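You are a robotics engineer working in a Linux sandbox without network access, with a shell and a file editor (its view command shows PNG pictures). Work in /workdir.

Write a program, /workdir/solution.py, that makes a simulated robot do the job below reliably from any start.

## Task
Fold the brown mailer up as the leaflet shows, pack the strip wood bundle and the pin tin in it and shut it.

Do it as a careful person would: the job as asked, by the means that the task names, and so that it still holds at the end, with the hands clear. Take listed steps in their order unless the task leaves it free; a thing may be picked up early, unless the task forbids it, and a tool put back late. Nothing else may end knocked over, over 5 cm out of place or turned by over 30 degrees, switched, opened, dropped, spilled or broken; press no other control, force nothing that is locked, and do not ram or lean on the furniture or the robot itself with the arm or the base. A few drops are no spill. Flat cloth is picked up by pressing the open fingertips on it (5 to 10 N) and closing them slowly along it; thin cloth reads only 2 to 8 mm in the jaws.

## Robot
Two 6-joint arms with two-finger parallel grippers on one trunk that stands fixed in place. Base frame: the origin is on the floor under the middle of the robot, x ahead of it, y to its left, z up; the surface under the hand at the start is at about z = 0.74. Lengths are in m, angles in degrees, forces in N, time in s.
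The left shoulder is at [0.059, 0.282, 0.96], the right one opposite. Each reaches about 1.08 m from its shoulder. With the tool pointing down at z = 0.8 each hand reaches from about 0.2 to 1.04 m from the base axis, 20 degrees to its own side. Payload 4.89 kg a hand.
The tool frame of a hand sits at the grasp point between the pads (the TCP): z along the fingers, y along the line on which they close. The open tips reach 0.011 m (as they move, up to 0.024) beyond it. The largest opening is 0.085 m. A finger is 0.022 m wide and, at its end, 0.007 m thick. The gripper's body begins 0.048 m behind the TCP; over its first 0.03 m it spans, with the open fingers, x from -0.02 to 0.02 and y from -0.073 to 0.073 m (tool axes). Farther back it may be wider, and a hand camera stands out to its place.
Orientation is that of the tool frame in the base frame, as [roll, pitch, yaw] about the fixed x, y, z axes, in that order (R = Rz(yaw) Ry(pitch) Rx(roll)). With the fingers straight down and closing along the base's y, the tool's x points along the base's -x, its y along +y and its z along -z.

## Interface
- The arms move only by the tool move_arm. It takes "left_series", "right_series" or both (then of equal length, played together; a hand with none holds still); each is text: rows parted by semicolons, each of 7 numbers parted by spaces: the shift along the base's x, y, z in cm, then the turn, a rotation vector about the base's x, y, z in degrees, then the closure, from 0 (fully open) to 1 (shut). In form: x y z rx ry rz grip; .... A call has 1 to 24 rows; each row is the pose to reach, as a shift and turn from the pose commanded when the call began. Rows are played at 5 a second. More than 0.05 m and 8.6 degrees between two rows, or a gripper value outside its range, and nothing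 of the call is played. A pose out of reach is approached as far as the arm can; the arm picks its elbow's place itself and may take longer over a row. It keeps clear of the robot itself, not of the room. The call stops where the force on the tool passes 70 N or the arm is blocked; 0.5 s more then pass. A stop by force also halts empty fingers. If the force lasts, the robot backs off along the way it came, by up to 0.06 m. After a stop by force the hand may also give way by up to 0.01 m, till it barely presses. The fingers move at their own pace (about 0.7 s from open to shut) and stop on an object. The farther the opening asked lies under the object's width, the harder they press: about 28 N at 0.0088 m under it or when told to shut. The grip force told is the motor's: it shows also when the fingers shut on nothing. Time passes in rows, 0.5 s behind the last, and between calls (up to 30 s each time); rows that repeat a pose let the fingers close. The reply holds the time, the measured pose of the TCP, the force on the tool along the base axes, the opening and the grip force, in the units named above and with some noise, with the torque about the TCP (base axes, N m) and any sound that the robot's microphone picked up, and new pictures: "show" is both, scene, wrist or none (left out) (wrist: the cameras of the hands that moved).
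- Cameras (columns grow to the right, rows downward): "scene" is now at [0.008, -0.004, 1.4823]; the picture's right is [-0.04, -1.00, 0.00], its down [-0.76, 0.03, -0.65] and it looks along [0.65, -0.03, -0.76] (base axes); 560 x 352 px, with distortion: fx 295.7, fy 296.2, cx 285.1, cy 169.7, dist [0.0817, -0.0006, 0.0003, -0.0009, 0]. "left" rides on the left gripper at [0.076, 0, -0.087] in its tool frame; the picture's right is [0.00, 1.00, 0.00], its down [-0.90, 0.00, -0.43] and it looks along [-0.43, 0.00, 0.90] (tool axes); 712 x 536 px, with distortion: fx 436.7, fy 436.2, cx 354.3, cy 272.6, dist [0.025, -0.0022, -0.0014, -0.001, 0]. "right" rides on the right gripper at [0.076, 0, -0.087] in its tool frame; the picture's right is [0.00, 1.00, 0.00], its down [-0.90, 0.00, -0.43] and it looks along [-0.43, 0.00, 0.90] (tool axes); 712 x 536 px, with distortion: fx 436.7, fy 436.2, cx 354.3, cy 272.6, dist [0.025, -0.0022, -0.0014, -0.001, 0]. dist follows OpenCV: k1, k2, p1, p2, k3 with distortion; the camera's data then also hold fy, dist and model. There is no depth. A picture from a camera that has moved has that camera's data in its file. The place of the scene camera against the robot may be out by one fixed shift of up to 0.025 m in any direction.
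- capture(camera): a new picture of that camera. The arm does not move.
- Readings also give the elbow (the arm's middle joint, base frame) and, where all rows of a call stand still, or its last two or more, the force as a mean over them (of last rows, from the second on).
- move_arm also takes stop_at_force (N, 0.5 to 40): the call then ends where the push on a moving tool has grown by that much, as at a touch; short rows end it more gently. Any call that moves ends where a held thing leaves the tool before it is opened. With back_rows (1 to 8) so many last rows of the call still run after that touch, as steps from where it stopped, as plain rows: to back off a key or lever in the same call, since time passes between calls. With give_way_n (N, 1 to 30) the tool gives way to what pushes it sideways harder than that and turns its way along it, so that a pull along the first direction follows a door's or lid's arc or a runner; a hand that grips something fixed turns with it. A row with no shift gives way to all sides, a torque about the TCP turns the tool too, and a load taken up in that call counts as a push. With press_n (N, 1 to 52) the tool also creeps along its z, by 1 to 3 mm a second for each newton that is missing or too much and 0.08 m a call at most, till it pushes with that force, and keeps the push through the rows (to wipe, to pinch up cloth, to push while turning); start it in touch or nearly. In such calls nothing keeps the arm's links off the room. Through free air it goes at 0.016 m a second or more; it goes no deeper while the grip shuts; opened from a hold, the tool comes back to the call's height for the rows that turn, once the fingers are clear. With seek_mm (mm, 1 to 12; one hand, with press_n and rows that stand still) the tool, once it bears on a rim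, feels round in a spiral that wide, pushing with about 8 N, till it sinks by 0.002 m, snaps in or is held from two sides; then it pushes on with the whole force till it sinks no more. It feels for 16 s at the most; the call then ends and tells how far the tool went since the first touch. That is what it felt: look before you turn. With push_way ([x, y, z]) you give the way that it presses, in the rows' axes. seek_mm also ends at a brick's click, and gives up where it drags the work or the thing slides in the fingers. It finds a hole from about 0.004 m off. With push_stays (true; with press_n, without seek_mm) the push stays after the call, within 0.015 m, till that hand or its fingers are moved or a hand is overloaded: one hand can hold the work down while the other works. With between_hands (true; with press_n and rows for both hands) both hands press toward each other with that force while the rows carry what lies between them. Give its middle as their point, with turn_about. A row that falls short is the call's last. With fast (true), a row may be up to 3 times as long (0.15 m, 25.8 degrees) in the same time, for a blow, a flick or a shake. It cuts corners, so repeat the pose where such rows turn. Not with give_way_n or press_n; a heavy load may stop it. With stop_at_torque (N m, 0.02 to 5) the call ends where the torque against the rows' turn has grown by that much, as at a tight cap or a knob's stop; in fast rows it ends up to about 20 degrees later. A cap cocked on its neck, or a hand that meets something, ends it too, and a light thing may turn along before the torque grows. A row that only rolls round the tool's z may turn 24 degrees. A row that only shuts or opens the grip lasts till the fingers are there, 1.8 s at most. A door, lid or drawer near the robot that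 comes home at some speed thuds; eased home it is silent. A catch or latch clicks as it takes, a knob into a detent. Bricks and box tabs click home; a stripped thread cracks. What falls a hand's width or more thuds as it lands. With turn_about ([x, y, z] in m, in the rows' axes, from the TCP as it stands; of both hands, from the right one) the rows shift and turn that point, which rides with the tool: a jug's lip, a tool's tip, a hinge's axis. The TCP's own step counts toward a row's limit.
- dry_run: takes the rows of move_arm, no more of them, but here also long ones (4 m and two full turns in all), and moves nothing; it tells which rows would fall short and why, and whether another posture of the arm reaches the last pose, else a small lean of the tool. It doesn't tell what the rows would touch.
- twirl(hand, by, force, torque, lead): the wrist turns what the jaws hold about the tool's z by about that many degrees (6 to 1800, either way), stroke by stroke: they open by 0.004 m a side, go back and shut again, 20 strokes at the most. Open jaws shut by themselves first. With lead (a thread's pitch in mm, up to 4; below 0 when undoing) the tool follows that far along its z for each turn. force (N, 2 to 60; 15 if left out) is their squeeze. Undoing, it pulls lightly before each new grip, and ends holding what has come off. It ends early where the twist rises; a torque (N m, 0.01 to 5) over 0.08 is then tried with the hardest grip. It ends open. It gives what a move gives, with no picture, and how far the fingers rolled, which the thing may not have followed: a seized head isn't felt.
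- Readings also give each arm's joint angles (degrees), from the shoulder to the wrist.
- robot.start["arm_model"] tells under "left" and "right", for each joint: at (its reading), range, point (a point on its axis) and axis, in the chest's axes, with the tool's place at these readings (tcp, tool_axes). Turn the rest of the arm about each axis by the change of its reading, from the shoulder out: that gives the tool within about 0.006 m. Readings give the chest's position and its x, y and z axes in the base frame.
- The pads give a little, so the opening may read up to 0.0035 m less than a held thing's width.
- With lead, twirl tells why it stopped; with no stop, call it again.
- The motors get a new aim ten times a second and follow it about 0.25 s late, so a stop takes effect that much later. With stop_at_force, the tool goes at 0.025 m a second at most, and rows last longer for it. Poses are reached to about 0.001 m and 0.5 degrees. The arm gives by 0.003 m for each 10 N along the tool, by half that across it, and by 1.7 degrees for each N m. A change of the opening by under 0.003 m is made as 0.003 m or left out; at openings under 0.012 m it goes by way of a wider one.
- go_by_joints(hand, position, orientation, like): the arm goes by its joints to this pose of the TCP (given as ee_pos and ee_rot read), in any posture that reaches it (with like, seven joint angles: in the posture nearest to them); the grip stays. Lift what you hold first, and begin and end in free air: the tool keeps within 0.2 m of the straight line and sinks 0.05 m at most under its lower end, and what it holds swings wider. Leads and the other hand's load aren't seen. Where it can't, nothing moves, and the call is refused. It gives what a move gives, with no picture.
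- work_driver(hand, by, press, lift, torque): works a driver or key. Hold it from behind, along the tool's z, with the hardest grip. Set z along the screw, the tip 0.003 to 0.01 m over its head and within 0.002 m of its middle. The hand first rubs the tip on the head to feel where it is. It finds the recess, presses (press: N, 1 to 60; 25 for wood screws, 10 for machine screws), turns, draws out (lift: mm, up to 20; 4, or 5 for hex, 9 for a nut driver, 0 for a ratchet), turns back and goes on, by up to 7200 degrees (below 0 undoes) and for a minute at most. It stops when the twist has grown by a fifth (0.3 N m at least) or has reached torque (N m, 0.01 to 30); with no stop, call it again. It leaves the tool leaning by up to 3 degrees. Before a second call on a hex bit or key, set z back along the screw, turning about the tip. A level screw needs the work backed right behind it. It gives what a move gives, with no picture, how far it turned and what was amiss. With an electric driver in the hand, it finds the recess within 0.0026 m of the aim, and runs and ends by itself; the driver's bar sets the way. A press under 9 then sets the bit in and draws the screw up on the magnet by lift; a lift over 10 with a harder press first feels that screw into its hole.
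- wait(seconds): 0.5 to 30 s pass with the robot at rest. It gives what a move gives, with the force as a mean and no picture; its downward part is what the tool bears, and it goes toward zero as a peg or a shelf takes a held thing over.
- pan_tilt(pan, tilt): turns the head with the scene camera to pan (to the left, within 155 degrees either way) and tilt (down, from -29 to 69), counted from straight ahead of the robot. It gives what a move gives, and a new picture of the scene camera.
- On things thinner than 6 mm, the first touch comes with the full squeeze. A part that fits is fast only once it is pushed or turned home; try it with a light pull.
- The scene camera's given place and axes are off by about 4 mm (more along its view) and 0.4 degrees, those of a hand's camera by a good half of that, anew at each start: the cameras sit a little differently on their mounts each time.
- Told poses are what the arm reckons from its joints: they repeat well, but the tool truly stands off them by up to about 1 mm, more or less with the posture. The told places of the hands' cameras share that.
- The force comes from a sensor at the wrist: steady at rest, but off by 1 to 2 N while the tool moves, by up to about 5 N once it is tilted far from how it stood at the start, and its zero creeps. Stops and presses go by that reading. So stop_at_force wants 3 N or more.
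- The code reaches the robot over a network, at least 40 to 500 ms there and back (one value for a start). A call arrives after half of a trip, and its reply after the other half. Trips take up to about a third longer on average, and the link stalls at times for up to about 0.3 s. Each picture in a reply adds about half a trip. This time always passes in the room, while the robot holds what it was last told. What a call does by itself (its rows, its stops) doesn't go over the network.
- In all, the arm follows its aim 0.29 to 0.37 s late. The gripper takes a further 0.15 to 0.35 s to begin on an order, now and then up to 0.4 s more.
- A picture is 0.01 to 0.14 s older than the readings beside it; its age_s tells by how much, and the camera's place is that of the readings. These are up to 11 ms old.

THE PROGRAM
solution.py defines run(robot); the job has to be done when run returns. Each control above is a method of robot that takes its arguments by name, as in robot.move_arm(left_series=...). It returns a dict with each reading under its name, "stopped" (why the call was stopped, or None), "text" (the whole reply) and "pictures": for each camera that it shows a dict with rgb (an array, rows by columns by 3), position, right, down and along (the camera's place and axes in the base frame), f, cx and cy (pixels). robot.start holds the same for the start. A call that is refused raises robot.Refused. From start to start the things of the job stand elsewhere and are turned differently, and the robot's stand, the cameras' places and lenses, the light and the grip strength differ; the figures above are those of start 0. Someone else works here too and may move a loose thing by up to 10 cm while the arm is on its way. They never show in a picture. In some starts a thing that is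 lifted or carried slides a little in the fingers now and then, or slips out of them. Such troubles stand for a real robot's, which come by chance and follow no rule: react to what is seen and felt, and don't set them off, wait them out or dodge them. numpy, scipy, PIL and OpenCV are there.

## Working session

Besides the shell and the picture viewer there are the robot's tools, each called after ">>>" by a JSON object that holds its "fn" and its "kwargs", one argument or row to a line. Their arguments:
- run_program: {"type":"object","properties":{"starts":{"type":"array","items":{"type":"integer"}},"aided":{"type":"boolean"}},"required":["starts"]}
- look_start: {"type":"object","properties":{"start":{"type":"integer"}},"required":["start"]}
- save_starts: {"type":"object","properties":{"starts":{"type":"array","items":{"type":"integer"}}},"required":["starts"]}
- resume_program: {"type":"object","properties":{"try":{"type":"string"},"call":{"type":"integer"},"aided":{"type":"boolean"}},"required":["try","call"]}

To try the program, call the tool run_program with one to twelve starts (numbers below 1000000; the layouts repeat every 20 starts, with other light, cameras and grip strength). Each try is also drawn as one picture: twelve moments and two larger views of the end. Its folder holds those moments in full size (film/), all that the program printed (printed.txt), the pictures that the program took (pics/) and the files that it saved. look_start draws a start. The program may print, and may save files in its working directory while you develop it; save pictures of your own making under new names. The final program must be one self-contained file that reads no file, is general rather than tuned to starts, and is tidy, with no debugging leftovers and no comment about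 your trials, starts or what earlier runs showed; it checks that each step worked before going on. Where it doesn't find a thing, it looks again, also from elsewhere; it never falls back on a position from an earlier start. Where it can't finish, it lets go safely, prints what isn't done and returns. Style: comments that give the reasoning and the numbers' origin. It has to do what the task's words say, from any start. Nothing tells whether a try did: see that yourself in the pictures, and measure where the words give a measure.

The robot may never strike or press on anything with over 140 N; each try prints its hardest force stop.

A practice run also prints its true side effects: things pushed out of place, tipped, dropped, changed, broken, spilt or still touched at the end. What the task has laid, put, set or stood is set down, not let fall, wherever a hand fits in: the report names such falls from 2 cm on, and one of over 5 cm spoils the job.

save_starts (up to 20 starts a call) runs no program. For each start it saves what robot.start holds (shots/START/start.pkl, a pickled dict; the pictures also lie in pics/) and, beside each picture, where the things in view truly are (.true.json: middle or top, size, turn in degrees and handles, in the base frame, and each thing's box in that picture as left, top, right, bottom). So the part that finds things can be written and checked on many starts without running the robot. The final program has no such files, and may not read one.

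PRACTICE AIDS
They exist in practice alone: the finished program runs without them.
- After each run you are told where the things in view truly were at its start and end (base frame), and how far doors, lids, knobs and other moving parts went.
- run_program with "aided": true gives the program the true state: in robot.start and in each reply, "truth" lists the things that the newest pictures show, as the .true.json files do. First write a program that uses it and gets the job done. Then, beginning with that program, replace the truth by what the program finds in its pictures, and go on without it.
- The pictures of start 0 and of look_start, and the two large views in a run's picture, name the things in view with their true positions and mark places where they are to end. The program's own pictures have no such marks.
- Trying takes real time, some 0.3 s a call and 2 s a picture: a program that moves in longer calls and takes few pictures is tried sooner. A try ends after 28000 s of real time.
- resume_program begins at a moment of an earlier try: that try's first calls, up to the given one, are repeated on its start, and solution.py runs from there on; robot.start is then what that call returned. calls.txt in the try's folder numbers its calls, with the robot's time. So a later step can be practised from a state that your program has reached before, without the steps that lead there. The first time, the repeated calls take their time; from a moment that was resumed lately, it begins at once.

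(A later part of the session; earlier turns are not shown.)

```bash
cd /workdir && ls && wc -l dev/*.py && ls -d */ | head -50
```

```text
__pycache__
dev
dev_c4
dev_c5
dev_c6
pics
runs
shots
solution.py
start0
tmp
   72 dev/base.py
  122 dev/bench.py
   82 dev/chk.py
  144 dev/core.py
   98 dev/dbg.py
   51 dev/exp.py
   48 dev/fake.py
  387 dev/job.py
  126 dev/main.py
   66 dev/model.py
   20 dev/mont.py
   32 dev/off.py
   79 dev/pack.py
   51 dev/r.py
   83 dev/s1.py
   47 dev/s1h.py
  251 dev/see.py
   20 dev/t1.py
   25 dev/t2.py
   61 dev/t3.py
   39 dev/t4.py
   35 dev/tr.py
   19 dev/vis.py
   16 dev/x1.py
 1974 total
__pycache__/
dev/
dev_c4/
dev_c5/
dev_c6/
pics/
runs/
shots/
start0/
tmp/
```

```bash
cd /workdir && cat dev/core.py dev/model.py
```

```text
import math
import re

import cv2
import numpy as np
from scipy.spatial.transform import Rotation as Rot

HANDS = ("left", "right")
X, Y, Z = np.eye(3)


def sin(deg): return math.sin(math.radians(deg))
def cos(deg): return math.cos(math.radians(deg))
def vec(*v): return np.array(v, float)
def unit(v): return np.asarray(v, float) / np.linalg.norm(v)
def rot(axis, deg): return cv2.Rodrigues(unit(axis) * math.radians(deg))[0]
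def other(hand): return HANDS[hand == "left"]
def side_of(hand): return -1 if hand == "left" else 1


def tool(camera, lean=None, deg=0.0):
    """Tool axes: fingers down with the camera toward `camera`, then the wrist leant toward `lean`."""
    x = unit(camera)
    R = np.column_stack([x, np.cross(-Z, x), -Z])
    return R if lean is None else rot(np.cross(Z, lean), deg) @ R


def reach(opening):
    return 23.8 - 57 * (0.9943 - math.sqrt(1 - (opening / 114 - 0.106) ** 2))


def backed(waypoint, by):
    """The waypoint, drawn back along the fingers."""
    p, R, opening = waypoint
    return p - by * R[:, 2], R, opening


def corners(opening):
    """Corners of the finger ends in tool axes, counted from the middle between them."""
    g = opening / 2
    return vec(*[(x, s * y, z) for x in (-11, 11) for s in (-1, 1) for y, z in ((g, 0), (g + 6.5, 0), (g + 12.5, -5))])


class Frame:
    """A frame on the bench, lengths in mm."""
    def __init__(self, origin, yaw):
        self.o, self.yaw, self.R = np.array(origin, float), yaw, rot(Z, yaw)
    def out(self, q): return self.o + np.asarray(q, float) @ self.R.T
    def into(self, p): return (np.asarray(p, float) - self.o) @ self.R
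    def pose(self, q, R, opening=0.0, at=None):
        """Waypoint that has the tool's point `at` (default: between the finger ends) at q."""
        at = vec(0, 0, reach(opening)) if at is None else np.asarray(at, float)
        return self.out(q) - self.R @ R @ at, self.R @ R, opening


class Mishap(Exception):
    """Something didn't go as planned: the hands let go, and the robot looks before it tries again."""


class Arms:
    def __init__(self, robot):
        self.robot = robot
        self.last = robot.start
        self.aim = {h: self.pose(h) for h in HANDS}
        self.opening = {h: min(85.0, self.gap(h)) for h in HANDS}
        self.carrying, self.clicks = False, 0

    def pose(self, h):
        return 1000 * vec(*self.last[h + "_ee_pos"]), Rot.from_euler("xyz", self.last[h + "_ee_rot"], degrees=True).as_matrix()

    def point(self, h, at=None):
        p, R = self.pose(h)
        return p + R @ (vec(0, 0, reach(self.opening[h])) if at is None else np.asarray(at, float))

    def force(self, h): return vec(*self.last[h + "_contact_force"])
    def gap(self, h): return 1000 * self.last[h + "_opening"]
    def here(self, h, opening=None): return (*self.aim[h], self.opening[h] if opening is None else opening)
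    def shifted(self, h, by): return (self.aim[h][0] + by, self.aim[h][1], self.opening[h])

    def rows(self, h, path, step, turn):
        p, R = self.aim[h]
        rows = []
        for q, S, opening in path:
            rv = Rot.from_matrix(S @ R.T).as_rotvec()
            n = max(1, math.ceil(np.linalg.norm(q - p) / step - 1e-6), math.ceil(math.degrees(np.linalg.norm(rv)) / turn - 1e-6))
            rows += [(p + (q - p) * i / n, Rot.from_rotvec(rv * i / n).as_matrix() @ R, opening) for i in range(1, n + 1)]
            p, R = q, S
        return rows

    def play(self, plans, free, options):
        """One call of move_arm. Returns why it stopped, if it did."""
        series = {}
        for h, rows in plans.items():
            p0, R0 = self.aim[h]
            series[h + "_series"] = ";".join(
                " ".join("%.4f" % v for v in (*(p - p0) / 10, *Rot.from_matrix(R @ R0.T).as_rotvec(degrees=True), 1 - o / 85))
                for p, R, o in rows)
        self.last = self.robot.move_arm(**series, **options)
        self.clicks += "click" in self.last["text"]
        stopped = self.last["stopped"] or ("out of reach" if "out of reach" in self.last["text"] else None)
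        for h, rows in plans.items():
            start = self.aim[h][0]
            p, R, self.opening[h] = rows[-1]
            now, turned = self.pose(h)
            if stopped and "row's line" in stopped and np.linalg.norm(p - start) > 0:
                way = unit(p - start)
                p = start + way * np.dot(now - start, way)
            elif stopped:
                p, R = now, turned
            elif "press_n" in options:
                way = vec(*options["push_way"])
                give = 0.15 + 0.3 * np.dot(way, R[:, 2]) ** 2
                p = p + way * (np.dot(now - p, way) - give * np.dot(self.force(h), way))
            elif free:
                p = now if np.linalg.norm(p - now) > 2 else (p + now) / 2
                R = Rot.from_rotvec(Rot.from_matrix(turned @ R.T).as_rotvec() / 2).as_matrix() @ R
            self.aim[h] = p, R
        return stopped

    def move(self, paths, step=40.0, turn=8.0, free=False, **options):
        while True:
            plans = {h: self.rows(h, path, step, turn) for h, path in paths.items()}
            n = max(len(rows) for rows in plans.values())
            plans = {h: rows + rows[-1:] * (n - len(rows)) for h, rows in plans.items()}
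            done = min(n, 24)
            stopped = self.play({h: rows[:done] for h, rows in plans.items()}, free and done == n, options)
            if stopped and "left the tool" in stopped and not self.carrying:
                row = re.search(r"row (\d+)", stopped)
                done, stopped = (int(row.group(1)) if row else done) - 1, None
            if stopped and "as was asked" not in stopped:
                raise Mishap(stopped)
            if stopped or done == n:
                return stopped is not None
            crept = {h: self.aim[h][0] - rows[done - 1][0] if "press_n" in options and done else 0 for h, rows in plans.items()}
            paths = {h: [(p + crept[h], R, opening) for p, R, opening in rows[done:]] for h, rows in plans.items()}

    def go(self, h, path, **options):
        return self.move({h: path}, **options)

    def touch(self, h, way, most, force=3.0):
        return self.go(h, [self.shifted(h, unit(way) * most)], step=1.5, stop_at_force=force)

    def press(self, h, way, force, rows=4, **options):
        self.go(h, [self.here(h)] * rows, press_n=force, push_way=[float(v) for v in unit(way)], **options)


# ---------------------------------------------------------------- the mailer
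# Box frame: origin under the middle of the base, u to the right, v toward the lid, z up.
U, V = X, Y
HALF = 1.4      # half the card's thickness; the creases lie in its middle


def blank():
    """name: (parent, point on its crease, way outward, outline), all as the blank lies flat."""
    def whole(half):
        return half + [(-u, v) for u, v in reversed(half)]
    panels = {
        "base": (None, None, None, whole([(95.5, -51.5), (95.5, 51.5)])),
        "front": ("base", (0, -51.5), (0, -1), whole([(92.5, -112.3), (92.5, -51.5)])),
        "back": ("base", (0, 51.5), (0, 1), whole([(92.5, 51.5), (92.5, 112.3)])),
        "lid": ("back", (0, 112.3), (0, 1), whole([(84.5, 112.3), (84.5, 211.5)])),
        "flap": ("lid", (0, 211.5), (0, 1), whole([(80, 211.5), (80, 244.5), (73.5, 260), (58, 266.5)]))}
    for hand in HANDS:
        s = side_of(hand)
        parts = {
            "outer": ("base", 95.5, 0, [(95.5, -53), (156.5, -53), (156.5, 53), (95.5, 53)]),
            "top": (hand + " outer", 156.5, 0, [(156.5, -49), (163.5, -49), (163.5, 49), (156.5, 49)]),
            "inner": (hand + " top", 163.5, 0, [(163.5, -49), (222.5, -46), (222.5, 46), (163.5, 49)]),
            "front ear": ("front", 92.5, -51.5, [(92.5, -110), (115, -110), (140, -94), (140, -54), (92.5, -54)]),
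            "back ear": ("back", 92.5, 51.5, [(92.5, 54), (140, 54), (140, 94), (115, 110), (92.5, 110)]),
            "wing": ("lid", 84.5, 112.3, [(84.5, 114), (104, 120), (119.5, 132), (136.5, 159), (136.5, 187), (84.5, 205)])}
        for name, (parent, u, v, outline) in parts.items():
            panels[hand + " " + name] = (parent, (s * u, v), (s, 0), [(s * a, b) for a, b in outline[::s]])
    return panels


PANELS = blank()


def placed(angles):
    """Each panel's (R, t) that takes its flat points to the box frame."""
    poses = {}
    for name, (parent, point, out, _) in PANELS.items():
        if parent is None:
            poses[name] = np.eye(3), np.zeros(3)
        else:
            R, t = poses[parent]
            S, p = rot((out[1], -out[0], 0), angles.get(name, 0.0)), vec(*point, HALF)
            poses[name] = R @ S, t + R @ (p - S @ p)
    return poses


def crease(name, angles):
    """A point on the panel's crease, the way outward along the panel, and the way it folds (its inner normal)."""
    R, t = placed(angles)[name]
    _, point, out, _ = PANELS[name]
    return t + R @ vec(*point, HALF), R @ vec(*out, 0), R[:, 2]


def prism(outline, height):
    return vec(*[(u, v, z) for u, v in outline for z in (0, height)])


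SLABS = {name: prism(outline, 2 * HALF) for name, (_, _, _, outline) in PANELS.items()}
HINGES = list(PANELS)[1:]


def slabs(box, angles):
    """The corners of each panel, in the base frame."""
    return [box.out(SLABS[name] @ R.T + t) for name, (R, t) in placed(angles).items()]
```

```bash
cd /workdir && cat dev/job.py
```

```text
# ---------------------------------------------------------------- folding
def side_parts(h):
    """The creases that stand square once this side wall is locked."""
    return ["front", "back"] + [h + " " + part for part in ("outer", "top", "inner", "front ear", "back ear")]


class Edge:
    """A free edge of the flat blank by which the panel `name` is raised, with the fingers' insides at a and b."""

    def __init__(self, name, a, b, camera):
        self.name = name
        self.hinge, self.out, _ = crease(name, {})
        a, b = vec(*a, HALF), vec(*b, HALF)
        self.middle, self.along, self.gap = (a + b) / 2, unit(a - b), np.linalg.norm(a - b)
        self.normal = self.outward(self.along)
        self.length = np.dot(self.middle - self.hinge, self.out) / np.dot(self.normal, self.out)
        self.camera = camera
        self.at = vec(-11 * camera, 0, reach(self.gap))

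    def outward(self, along):
        normal = unit(np.cross(along, Z))
        return normal * np.sign(np.dot(normal, self.out))

    def turn(self, angle):
        return rot(np.cross(self.out, Z), angle)

    def axes(self, angle, lean):
        along = self.turn(angle) @ self.along
        normal = self.outward(along)
        up = unit(Z - along * along[2])
        x, z = self.camera * (normal * cos(lean) - up * sin(lean)), -(up * cos(lean) + normal * sin(lean))
        return np.column_stack([x, np.cross(z, x), z])

    def behind(self, box, angle, depth, lean):
        """Waypoint with the fingers' flat sides against the outer face of the panel, `depth` short of its edge."""
        S, R = self.turn(angle), self.axes(angle, lean)
        down = R[:, 2] if np.dot(R[:, 2], S[:, 2]) < 0 else -S @ self.normal
        return box.pose(self.hinge + S @ (self.middle - self.hinge - HALF * Z) + depth * down, R, self.gap, self.at)


class Folder(Bench):
    def hold(self, h, u, v, R, force=25, z=None, opening=0):
        A, B = self.arms, self.box
        foot = vec(u, v, z or 2 * HALF - (corners(0) @ R.T)[:, 2].min())
        self.travel(h, B.pose(foot * (1, 1, 0) + 105 * Z, R, opening))
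        self.watch(other(h))
        self.holder = h
        A.go(h, [B.pose(foot + 7 * Z, R, opening)], free=True)
        if not A.touch(h, -Z, 12, 4):
            raise Mishap("the holding hand met nothing")
        A.press(h, -Z, force, push_stays=True)
        self.watch(other(h))

    def get_under(self, h, edge, rise, steps, push):
        A, B = self.arms, self.box
        R0, gap, out, along = edge.axes(0, 0), edge.gap, edge.normal, edge.along
        half = gap / 2 + 6.5
        lead = math.degrees(2.2 / (2 * half)) * np.cross(out, along)[2]
        most = math.degrees(math.asin(0.9 * rise / (2 * half)))

        def pose(q, roll, yaw, at):
            return B.pose(q, rot(Z, yaw * lead) @ rot(np.cross(along, Z), roll * most) @ R0, gap, at)

        def arc(z):
            return z * Z + (math.sqrt(edge.length ** 2 - z ** 2) + HALF * z / edge.length - edge.length) * out

        q, at = edge.middle * [1, 1, 0] + half * along, edge.at + R0.T @ (half * along)
        self.travel(h, *[pose(q + 7 * out + z * Z, 0, 1, at) for z in (60, 5)])
        floor = B.into(A.point(h, at))[2] + 0.5 if A.touch(h, -Z, 8) else 0.0
        q = q + floor * Z
        A.go(h, [pose(q + 7 * out, 0, 1, at)])
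        way = -B.R @ out
        if not A.touch(h, way, 14 + edge.length * (1 - cos(self.angles[edge.name])), 3):
            raise Mishap("the card's edge wasn't felt")
        A.press(h, way, push, 6)
        if abs(self.angles[edge.name]) < 3:
            self.correct(0.6 * way * np.clip(np.dot(A.point(h, at) - B.out(q), way), -3, 3))
        q = q + out * np.dot(B.into(A.aim[h][0] + A.aim[h][1] @ at) - q, out)
        path, height, k = [], 0.0, 1
        for _ in range(steps):
            path += [pose(q + arc(height + t * rise) - arc(height), k * t, k, at) for t in np.linspace(0.2, 1, 5)]
            q, height = q + arc(height + rise) - arc(height), height + rise
            path += [pose(q, k, k * t, at) for t in (0.5, 0)]
            at = at + R0.T @ (2 * half * (Z * math.tan(math.radians(most)) - k * along))
            q, k = B.into(path[-1][0] + path[-1][1] @ at), -k
            path += [pose(q, -k * roll, k * yaw, at) for roll, yaw in ((1, 0.5), (1, 1), (0.67, 1), (0.33, 1), (0, 1))]
        A.go(h, path + [pose(q, 0, 0, at)] * 4, press_n=push, push_way=list(way))
        angle, depth = math.degrees(math.asin(height / edge.length)), edge.at[2] - at[2]
        offset = A.aim[h][0] - edge.behind(B, angle, depth, 0)[0] - 0.22 * push * way
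        return angle, depth, offset

    def against(self, name, angles, shift, radius, R):
        """Waypoint with the shut fingers' ends against a panel's outer face, `radius` from its crease."""
        point, out, inward = crease(name, {**self.angles, **angles})
        return self.box.pose(point + shift + radius * out - (HALF + (corners(0) @ R.T @ inward).max()) * inward, R)

    def spot(self, name, u, v):
        """Where a point of the flat blank now is, in the box frame."""
        R, t = placed(self.angles)[name]
        return t + R @ vec(u, v, HALF)

    def hold_for_front(self, h):
        s = side_of(h)
        self.hold(h, -8 * s, 22, rot(V, 25 * s) @ tool(-V, V, 10), 38)

    def front_wall(self, h):
        A, B, s = self.arms, self.box, side_of(h)
        self.expected = {"front": 88, "left front ear": -39, "right front ear": -39}
        edge = Edge("front", (57 * s, -112.3), (27 * s, -112.3), 1)

        def at(angle, depth=7, offset=0):
            p, R, opening = edge.behind(B, angle, np.interp(angle, (10, 40, 70, 120), (depth, 7, 12, 7)), np.interp(angle, (60, 110), (0, 12)))
            return p + offset * np.interp(angle, (50, 100), (1, 0)) + B.R @ U * s * np.interp(angle, (40, 120), (0, 20)), R, opening

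        start, *grip = self.angles["front"] - 15,
        if start > 20:
            self.travel(h, at(start))
        else:
            start, *grip = self.get_under(h, edge, 6, 2, 9)
        A.go(h, [at(a, *grip) for a in np.arange(start + 4, 40, 4)])
        A.go(h, [at(a, *grip) for a in np.arange(43, 167, 7)] + [at(167)])
        A.press(h, B.R @ crease("front", {"front": 160})[2], 28, 6)
        A.go(h, [at(a) for a in range(155, 60, -12)])

    def hold_for_back(self, h):
        self.hold(h, 0, -18, tool(-V, -V, 15), 38)

    def lift_back(self, h):
        A, B, s = self.arms, self.box, side_of(h)
        self.expected = {"back": 44, "lid": 1}
        edge = Edge("back", (100 * s, 199.6), (126.5 * s, 190.5), -1)
        start, depth, offset = self.get_under(h, edge, 11, 2, 8)

        def at(angle):
            p, R, opening = edge.behind(B, angle, depth + np.interp(angle, (12, 40, 80), (0, -4, 0)), 0)
            k = np.interp(angle, (32, 58), (0, 1))
            S = rot(B.R @ V, 14 * k * s)
            return p + (R - S @ R) @ edge.at + offset * np.interp(angle, (50, 100), (1, 0)) + B.R @ vec(7 * k * s, 0, -3 * k), S @ R, opening

        A.go(h, [at(a) for a in np.arange(start + 2, 21, 2)])
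        A.go(h, [at(a) for a in np.arange(23, 45, 3)])
        A.go(h, [at(a) for a in np.arange(50, 107, 7)])
        A.go(h, [at(a) for a in range(96, 30, -12)])
        A.go(h, [A.shifted(h, B.R @ U * 45 * s)])

    def back_wall(self, h):
        A, B, s = self.arms, self.box, side_of(h)
        self.expected = {"back": 83, "lid": -36, "left back ear": -39, "right back ear": -39}

        def axes(lean):
            return rot(V, 22 * s) @ tool(s * U, V, lean)

        def at(angle):
            return self.against("back", {"back": angle}, 25 * s * U, 51, axes(np.interp(angle, (40, 110), (38, 46))))

        def free(v, z, lean):
            return B.pose(vec(25 * s, v, z), axes(lean))

        end = self.spot("flap", 0, 266.5)
        start = max(30, self.angles["back"] - 15)
        self.travel(h, free(min(end[1] + 72, 285), 60, 0))
        A.go(h, [free(150, 20, 25), at(start)], step=15)
        A.go(h, [at(a) for a in np.arange(start + 6, 100, 7)])
        A.go(h, [at(a) for a in np.arange(105, 168, 6)] + [at(168)])
        A.press(h, B.R @ crease("back", {"back": 160})[2], 32, 8)
        A.go(h, [at(a) for a in range(155, 60, -12)] + [free(160, 20, 25), free(250, 50, 0)], step=20)

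    def hold_inside(self, h, u=48):
        s = side_of(h)
        self.hold(h, u * s, -4, tool(s * U, s * U, 12))

    def ear(self, h, wall):
        A, B, s = self.arms, self.box, side_of(h)
        name, k = "%s %s ear" % (h, wall), 1 if wall == "front" else -1
        self.expected.update({name: 84, wall: self.angles[wall] - 6})
        shift = 17 * crease(wall, self.angles)[1]

        def axes(angle):
            return rot(Z, k * s * np.interp(angle, (0, 160), (-5, 15))) @ tool(-V, s * U, np.interp(angle, (0, 90), (42 if k > 0 else 52, 42)))

        def at(angle):
            return self.against(name, {name: angle}, shift, 33, axes(angle))

        rest = self.angles[name]
        start = max(rest - 30, 5)
        point, out, _ = crease(name, self.angles)
        first = at(start) if rest > 35 else B.pose(point + shift + 47.5 * out - 12 * s * U - k * (20 + max(rest, 0)) * V, axes(0))
        self.travel(h, backed(first, 70), first)
        A.go(h, [at(a) for a in np.arange(start, 166, 11)] + [at(166)] * 2, step=12)
        A.go(h, [at(a) for a in range(150, 50, -15)] + [backed(at(55), 70)])

    def ears(self, h):
        for wall in ("front", "back"):
            if self.angles["%s %s ear" % (h, wall)] < 60:
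                self.ear(h, wall)

    def hold_ears(self, h):
        A, B, s = self.arms, self.box, side_of(h)

        def at(v, above=-1.5):
            return B.pose(vec(96 * s, 0, 59.9 - 0.64 * max(29 - v, 0) + above), tool(s * U), 2 * v - 13)

        self.travel(h, at(33, 40))
        self.watch(other(h))
        self.holder, self.expected = h, {h + " outer": 30}
        A.go(h, [at(33, 8)], free=True)
        A.touch(h, -Z, 12, 3)
        A.go(h, [at(v) for v in np.arange(31.4, 23, -1.6)])
        A.go(h, [at(v) for v in np.arange(21.8, 13, -1.6)])
        A.press(h, -Z, 8, 6, push_stays=True)

    def lift_side(self, h):
        A, B, s = self.arms, self.box, side_of(h)
        self.expected = {h + " outer": 40, h + " top": 1, h + " inner": 1}
        edge = Edge(h + " outer", (222.5 * s, -20), (222.5 * s, 20), 1)
        start, depth, offset = self.get_under(h, edge, 11, 2, 5)

        def at(angle):
            p, R, opening = edge.behind(B, angle, np.interp(angle, (start, 40, 80), (depth, 12, 20)), np.interp(angle, (start, 18, 55, 90), (0, 30, 30, 15)))
            return p + offset * np.interp(angle, (50, 100), (1, 0)), R, opening

        A.go(h, [at(a) for a in np.arange(start + 2, 21, 2)])
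        A.go(h, [at(a) for a in np.arange(23, 45, 3)])
        A.go(h, [at(a) for a in np.arange(50, 93, 6)])
        A.go(h, [at(a) for a in range(80, 15, -10)])

    def roll_side(self, h):
        A, B, s = self.arms, self.box, side_of(h)
        self.expected.update(dict.fromkeys(side_parts(h), 90))
        R, out = tool(-V), s * U

        def at(outer, roll):
            top = min(roll / 2 + max(roll - 60, 0) / 2, 90)
            point, along, inward = crease(h + " inner", {h + " outer": outer, h + " top": top, h + " inner": roll - top})
            if outer + roll < 90:
                pad = point + 59 * along - 16 * Z + 15 * out
            else:
                ends = vec((0, 0, 0), (-6.5 * s, 0, 0), (-12.5 * s, 0, 5))
                pad = point + np.interp(roll, (90, 156), (42, 54)) * along - (HALF + (ends @ inward).max()) * inward
            opening = 64 if roll <= 90 else 96.9 + np.interp(roll, (90, 125, 180), (14, 2, 0)) - s * pad[0]
            return B.pose(pad * [1, 0, 1] + opening / 2 * out + 18 * V, R, opening)

        outer, roll = self.angles[h + " outer"], self.angles[h + " top"] + self.angles[h + " inner"]
        end = self.spot(h + " inner", 222.5 * s, 0)
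        self.travel(h, B.pose(end + 58 * out - 20 * Z + 18 * V, R, 64))
        A.go(h, [at(outer + (90 - outer) * k, roll + (40 - roll) * k) for k in np.linspace(0, 1, 12)], step=12)
        A.go(h, [at(90, roll) for roll in range(50, 91, 8)])
        A.go(h, [at(90, roll) for roll in range(96, 133, 6)])
        A.go(h, [at(90, roll) for roll in range(138, 157, 6)])

        def pinch(opening, z=10, lean=0):
            return B.pose(vec(s * (96.9 - opening / 2), 18, z), tool(-V, -V, lean), opening)

        clicks = A.clicks
        A.go(h, [pinch(o) for o in (27, 23.5, 20, 16.5, 13.5, 13.5)])
        A.go(h, [pinch(13.5, 12, 20), pinch(13.5, 23, 40)], step=8, turn=5)
        self.park(other(h))
        for opening in (9.2, 8.6, 9.8):
            A.go(h, [pinch(opening, 23, 40)] * 4)
            A.press(h, -Z, 42, 10)
            A.go(h, [pinch(opening, 18, 40)] + [pinch(14, z, 40) for z in (20, 27)], free=True)
            if A.clicks > clicks:
                break
        A.go(h, [pinch(26, z, 40) for z in (26, 26, 100)], step=20, free=True)

    def wing(self, h):
        A, B, s = self.arms, self.box, side_of(h)
        name = h + " wing"
        self.expected = {name: 78, "lid": self.angles["lid"]}
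        up = crease("lid", self.angles)[1]
        tilt = rot(U, -0.8 * math.degrees(math.atan2(up[1], up[2])))

        def at(angle):
            return self.against(name, {name: angle}, 40 * up, 32, tilt @ rot(Z, -s * np.interp(angle, (0, 160), (-12, 12))) @ tool(-V, s * U, 45))

        start = self.angles[name] - 25
        self.travel(h, backed(at(start), 70), at(start))
        A.go(h, [at(a) for a in np.arange(start + 10, 90, 11)], step=12)
        A.go(h, [at(a) for a in np.arange(95, 180, 11)] + [at(180)] * 2, step=12)
        A.go(h, [at(a) for a in range(165, 50, -15)] + [backed(at(55), 70)])

    def hold_front(self, h):
        s = side_of(h)
        self.hold(h, 45 * s, -54, tool(-V, -V, 22), 25, 62, 45)

    def hold_side(self, h):
        s = side_of(h)
        self.hold(h, 101.5 * s, 0, tool(s * U, s * U, 10), 35, 63, 60)

    def flap(self, h):
        A, B, s = self.arms, self.box, side_of(h)
        self.expected = {"lid": -28, "flap": 60}

        def at(lid, fold, opening=0, depth=20):
            point, out, _ = crease("flap", {**self.angles, "lid": lid, "flap": fold})
            R = tool(s * U, -V, max(lid + fold, 0))
            return B.pose(point + 55 * out + depth * R[:, 2] + 10 * s * U, R, opening)

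        lid, fold = self.angles["lid"], self.angles["flap"]
        upright = max(lid + 8, -fold)
        self.travel(h, at(lid, fold, 60, -15), at(lid, fold, 60))
        A.go(h, [at(a, fold, 30) for a in np.linspace(lid + 8, upright, 6)], free=True)
        A.go(h, [at(upright, fold)] * 2)
        A.go(h, [at(*pair) for pair in np.linspace((upright, fold), (-64, 124), 18)] + [at(-64, 124)])
        A.go(h, [at(*pair) for pair in np.linspace((-64, 124), (-34, 64), 8)] + [at(-34, 64, 30)] * 2)
        A.go(h, [at(-34, 64, 30, -20)], free=True)

    def raise_lid(self, h):
        A, s = self.arms, side_of(h)
        self.expected = {"lid": 5}

        def at(lid):
            return self.against("lid", {"lid": lid}, 30 * s * U, 86, tool(-V, s * U, 35))

        lid = self.angles["lid"]
        self.travel(h, at(lid - 18))
        A.go(h, [at(a) for a in np.arange(lid - 12, 21, 6)] + [at(21), at(21), at(10), at(-5)])

    def wings_in(self, h):
        A, B, s = self.arms, self.box, side_of(h)
        self.expected = {"lid": 42, "left wing": 88, "right wing": 88}
        gap = 58

        def drive(lid, lean=45, back=0, up=0):
            ridge = crease("flap", {**self.angles, "lid": lid})[0]
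            R = rot(Z, -20 * s) @ tool(-V, s * U, lean)
            upper = vec(0, s * gap / 2, reach(gap)) * [1, np.sign(-R[0, 1]), 1]
            return B.pose(ridge + (41 + back) * s * U + (1 + up + back) * Z, R, gap, upper)

        def poke(lid, back=0):
            point, out, _ = crease("lid", {**self.angles, "lid": lid})
            inward = crease("lid", {**self.angles, "lid": lid})[2]
            return B.pose(point + 58 * out + 27 * inward - (90 + back) * s * U, rot(Z, 20 * s) @ tool(-V, -s * U, 45))

        lid = self.angles["lid"]
        A.move({h: self.rise(h) + [drive(lid, back=80), drive(lid, back=25)], other(h): self.rise(other(h)) + [backed(poke(lid, 25), 110), poke(lid, 25)]}, free=True)
        A.move({h: [drive(lid, up=6)], other(h): [poke(lid, 3)]}, step=5)
        for lids in ([lid] * 2, np.linspace(lid, 18, 6), np.linspace(21, 36, 6)):
            A.move({h: [drive(a) for a in lids], other(h): [poke(a) for a in lids]})
        A.move({h: [drive(40)], other(h): [poke(36, 30), backed(poke(36, 30), 60)]})
        A.go(h, [drive(a, np.interp(a, (40, 70), (45, 12))) for a in range(44, 81, 4)])
        A.go(h, [drive(a, 12, up=6) for a in range(70, 20, -8)] + [drive(22, 12, up=30)])

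    def tuck(self, h):
        A, B, s = self.arms, self.box, side_of(h)
        self.expected = {"lid": 90, "flap": 88}

        def on(name, radius, lid, fold):
            point, out, inward = crease(name, {**self.angles, "lid": lid, "flap": fold})
            return point + radius * out - HALF * inward

        def astride(rear, front, up=0):
            y = s * unit(front - rear)
            R = np.column_stack([s * U, y, np.cross(s * U, y)])
            return B.pose((rear + front) / 2 + 8 * s * U + up * Z, R, np.linalg.norm(front - rear))

        def at(lid, fold, up=0):
            return astride(on("lid", 70, lid, 0), on("flap", 30, lid, fold), up)

        def free(lid, up=0):
            rear = on("lid", 70, lid, 0)
            return astride(rear, vec(0, -66, max(rear[2] - 10, min(rear[2], 76))), up)

        lid, fold = self.angles["lid"], self.angles["flap"]
        self.travel(h, at(lid, fold, 10))
        A.go(h, [at(a, fold) for a in np.linspace(lid, 50, 4)])
        for folds in (np.linspace(fold, 84, 7), np.linspace(88, 119, 8)):
            A.go(h, [at(50, f) for f in folds])
        A.go(h, [at(a, 119) for a in np.arange(52, 67, 2)])
        A.go(h, [at(66, 106), free(67)])
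        A.go(h, [free(a) for a in range(70, 89, 3)])
        A.press(h, -Z, 12, 8)
        A.go(h, [free(a, 3) for a in range(90, 60, -4)])

    def square(self, h, goal):
        A, B = self.arms, self.box
        R, foot = tool(side_of(h) * U), vec(0, -51.5, 28)
        self.travel(h, B.pose(foot + 70 * Z, R, 56))
        self.watch(other(h))
        A.go(h, [B.pose(foot, R, 56)], free=True)
        A.go(h, [B.pose(foot, R)] * 2)
        turn = (goal.yaw - B.yaw + 180) % 360 - 180
        path = [Frame(B.o + k * (goal.o - B.o), B.yaw + k * turn).pose(foot + 1.5 * Z, R) for k in np.linspace(0, 1, 7)]
        self.box = goal
        A.go(h, path + [goal.pose(foot, R)] + [goal.pose(foot, R, 40)] * 2, step=15, turn=5)
```

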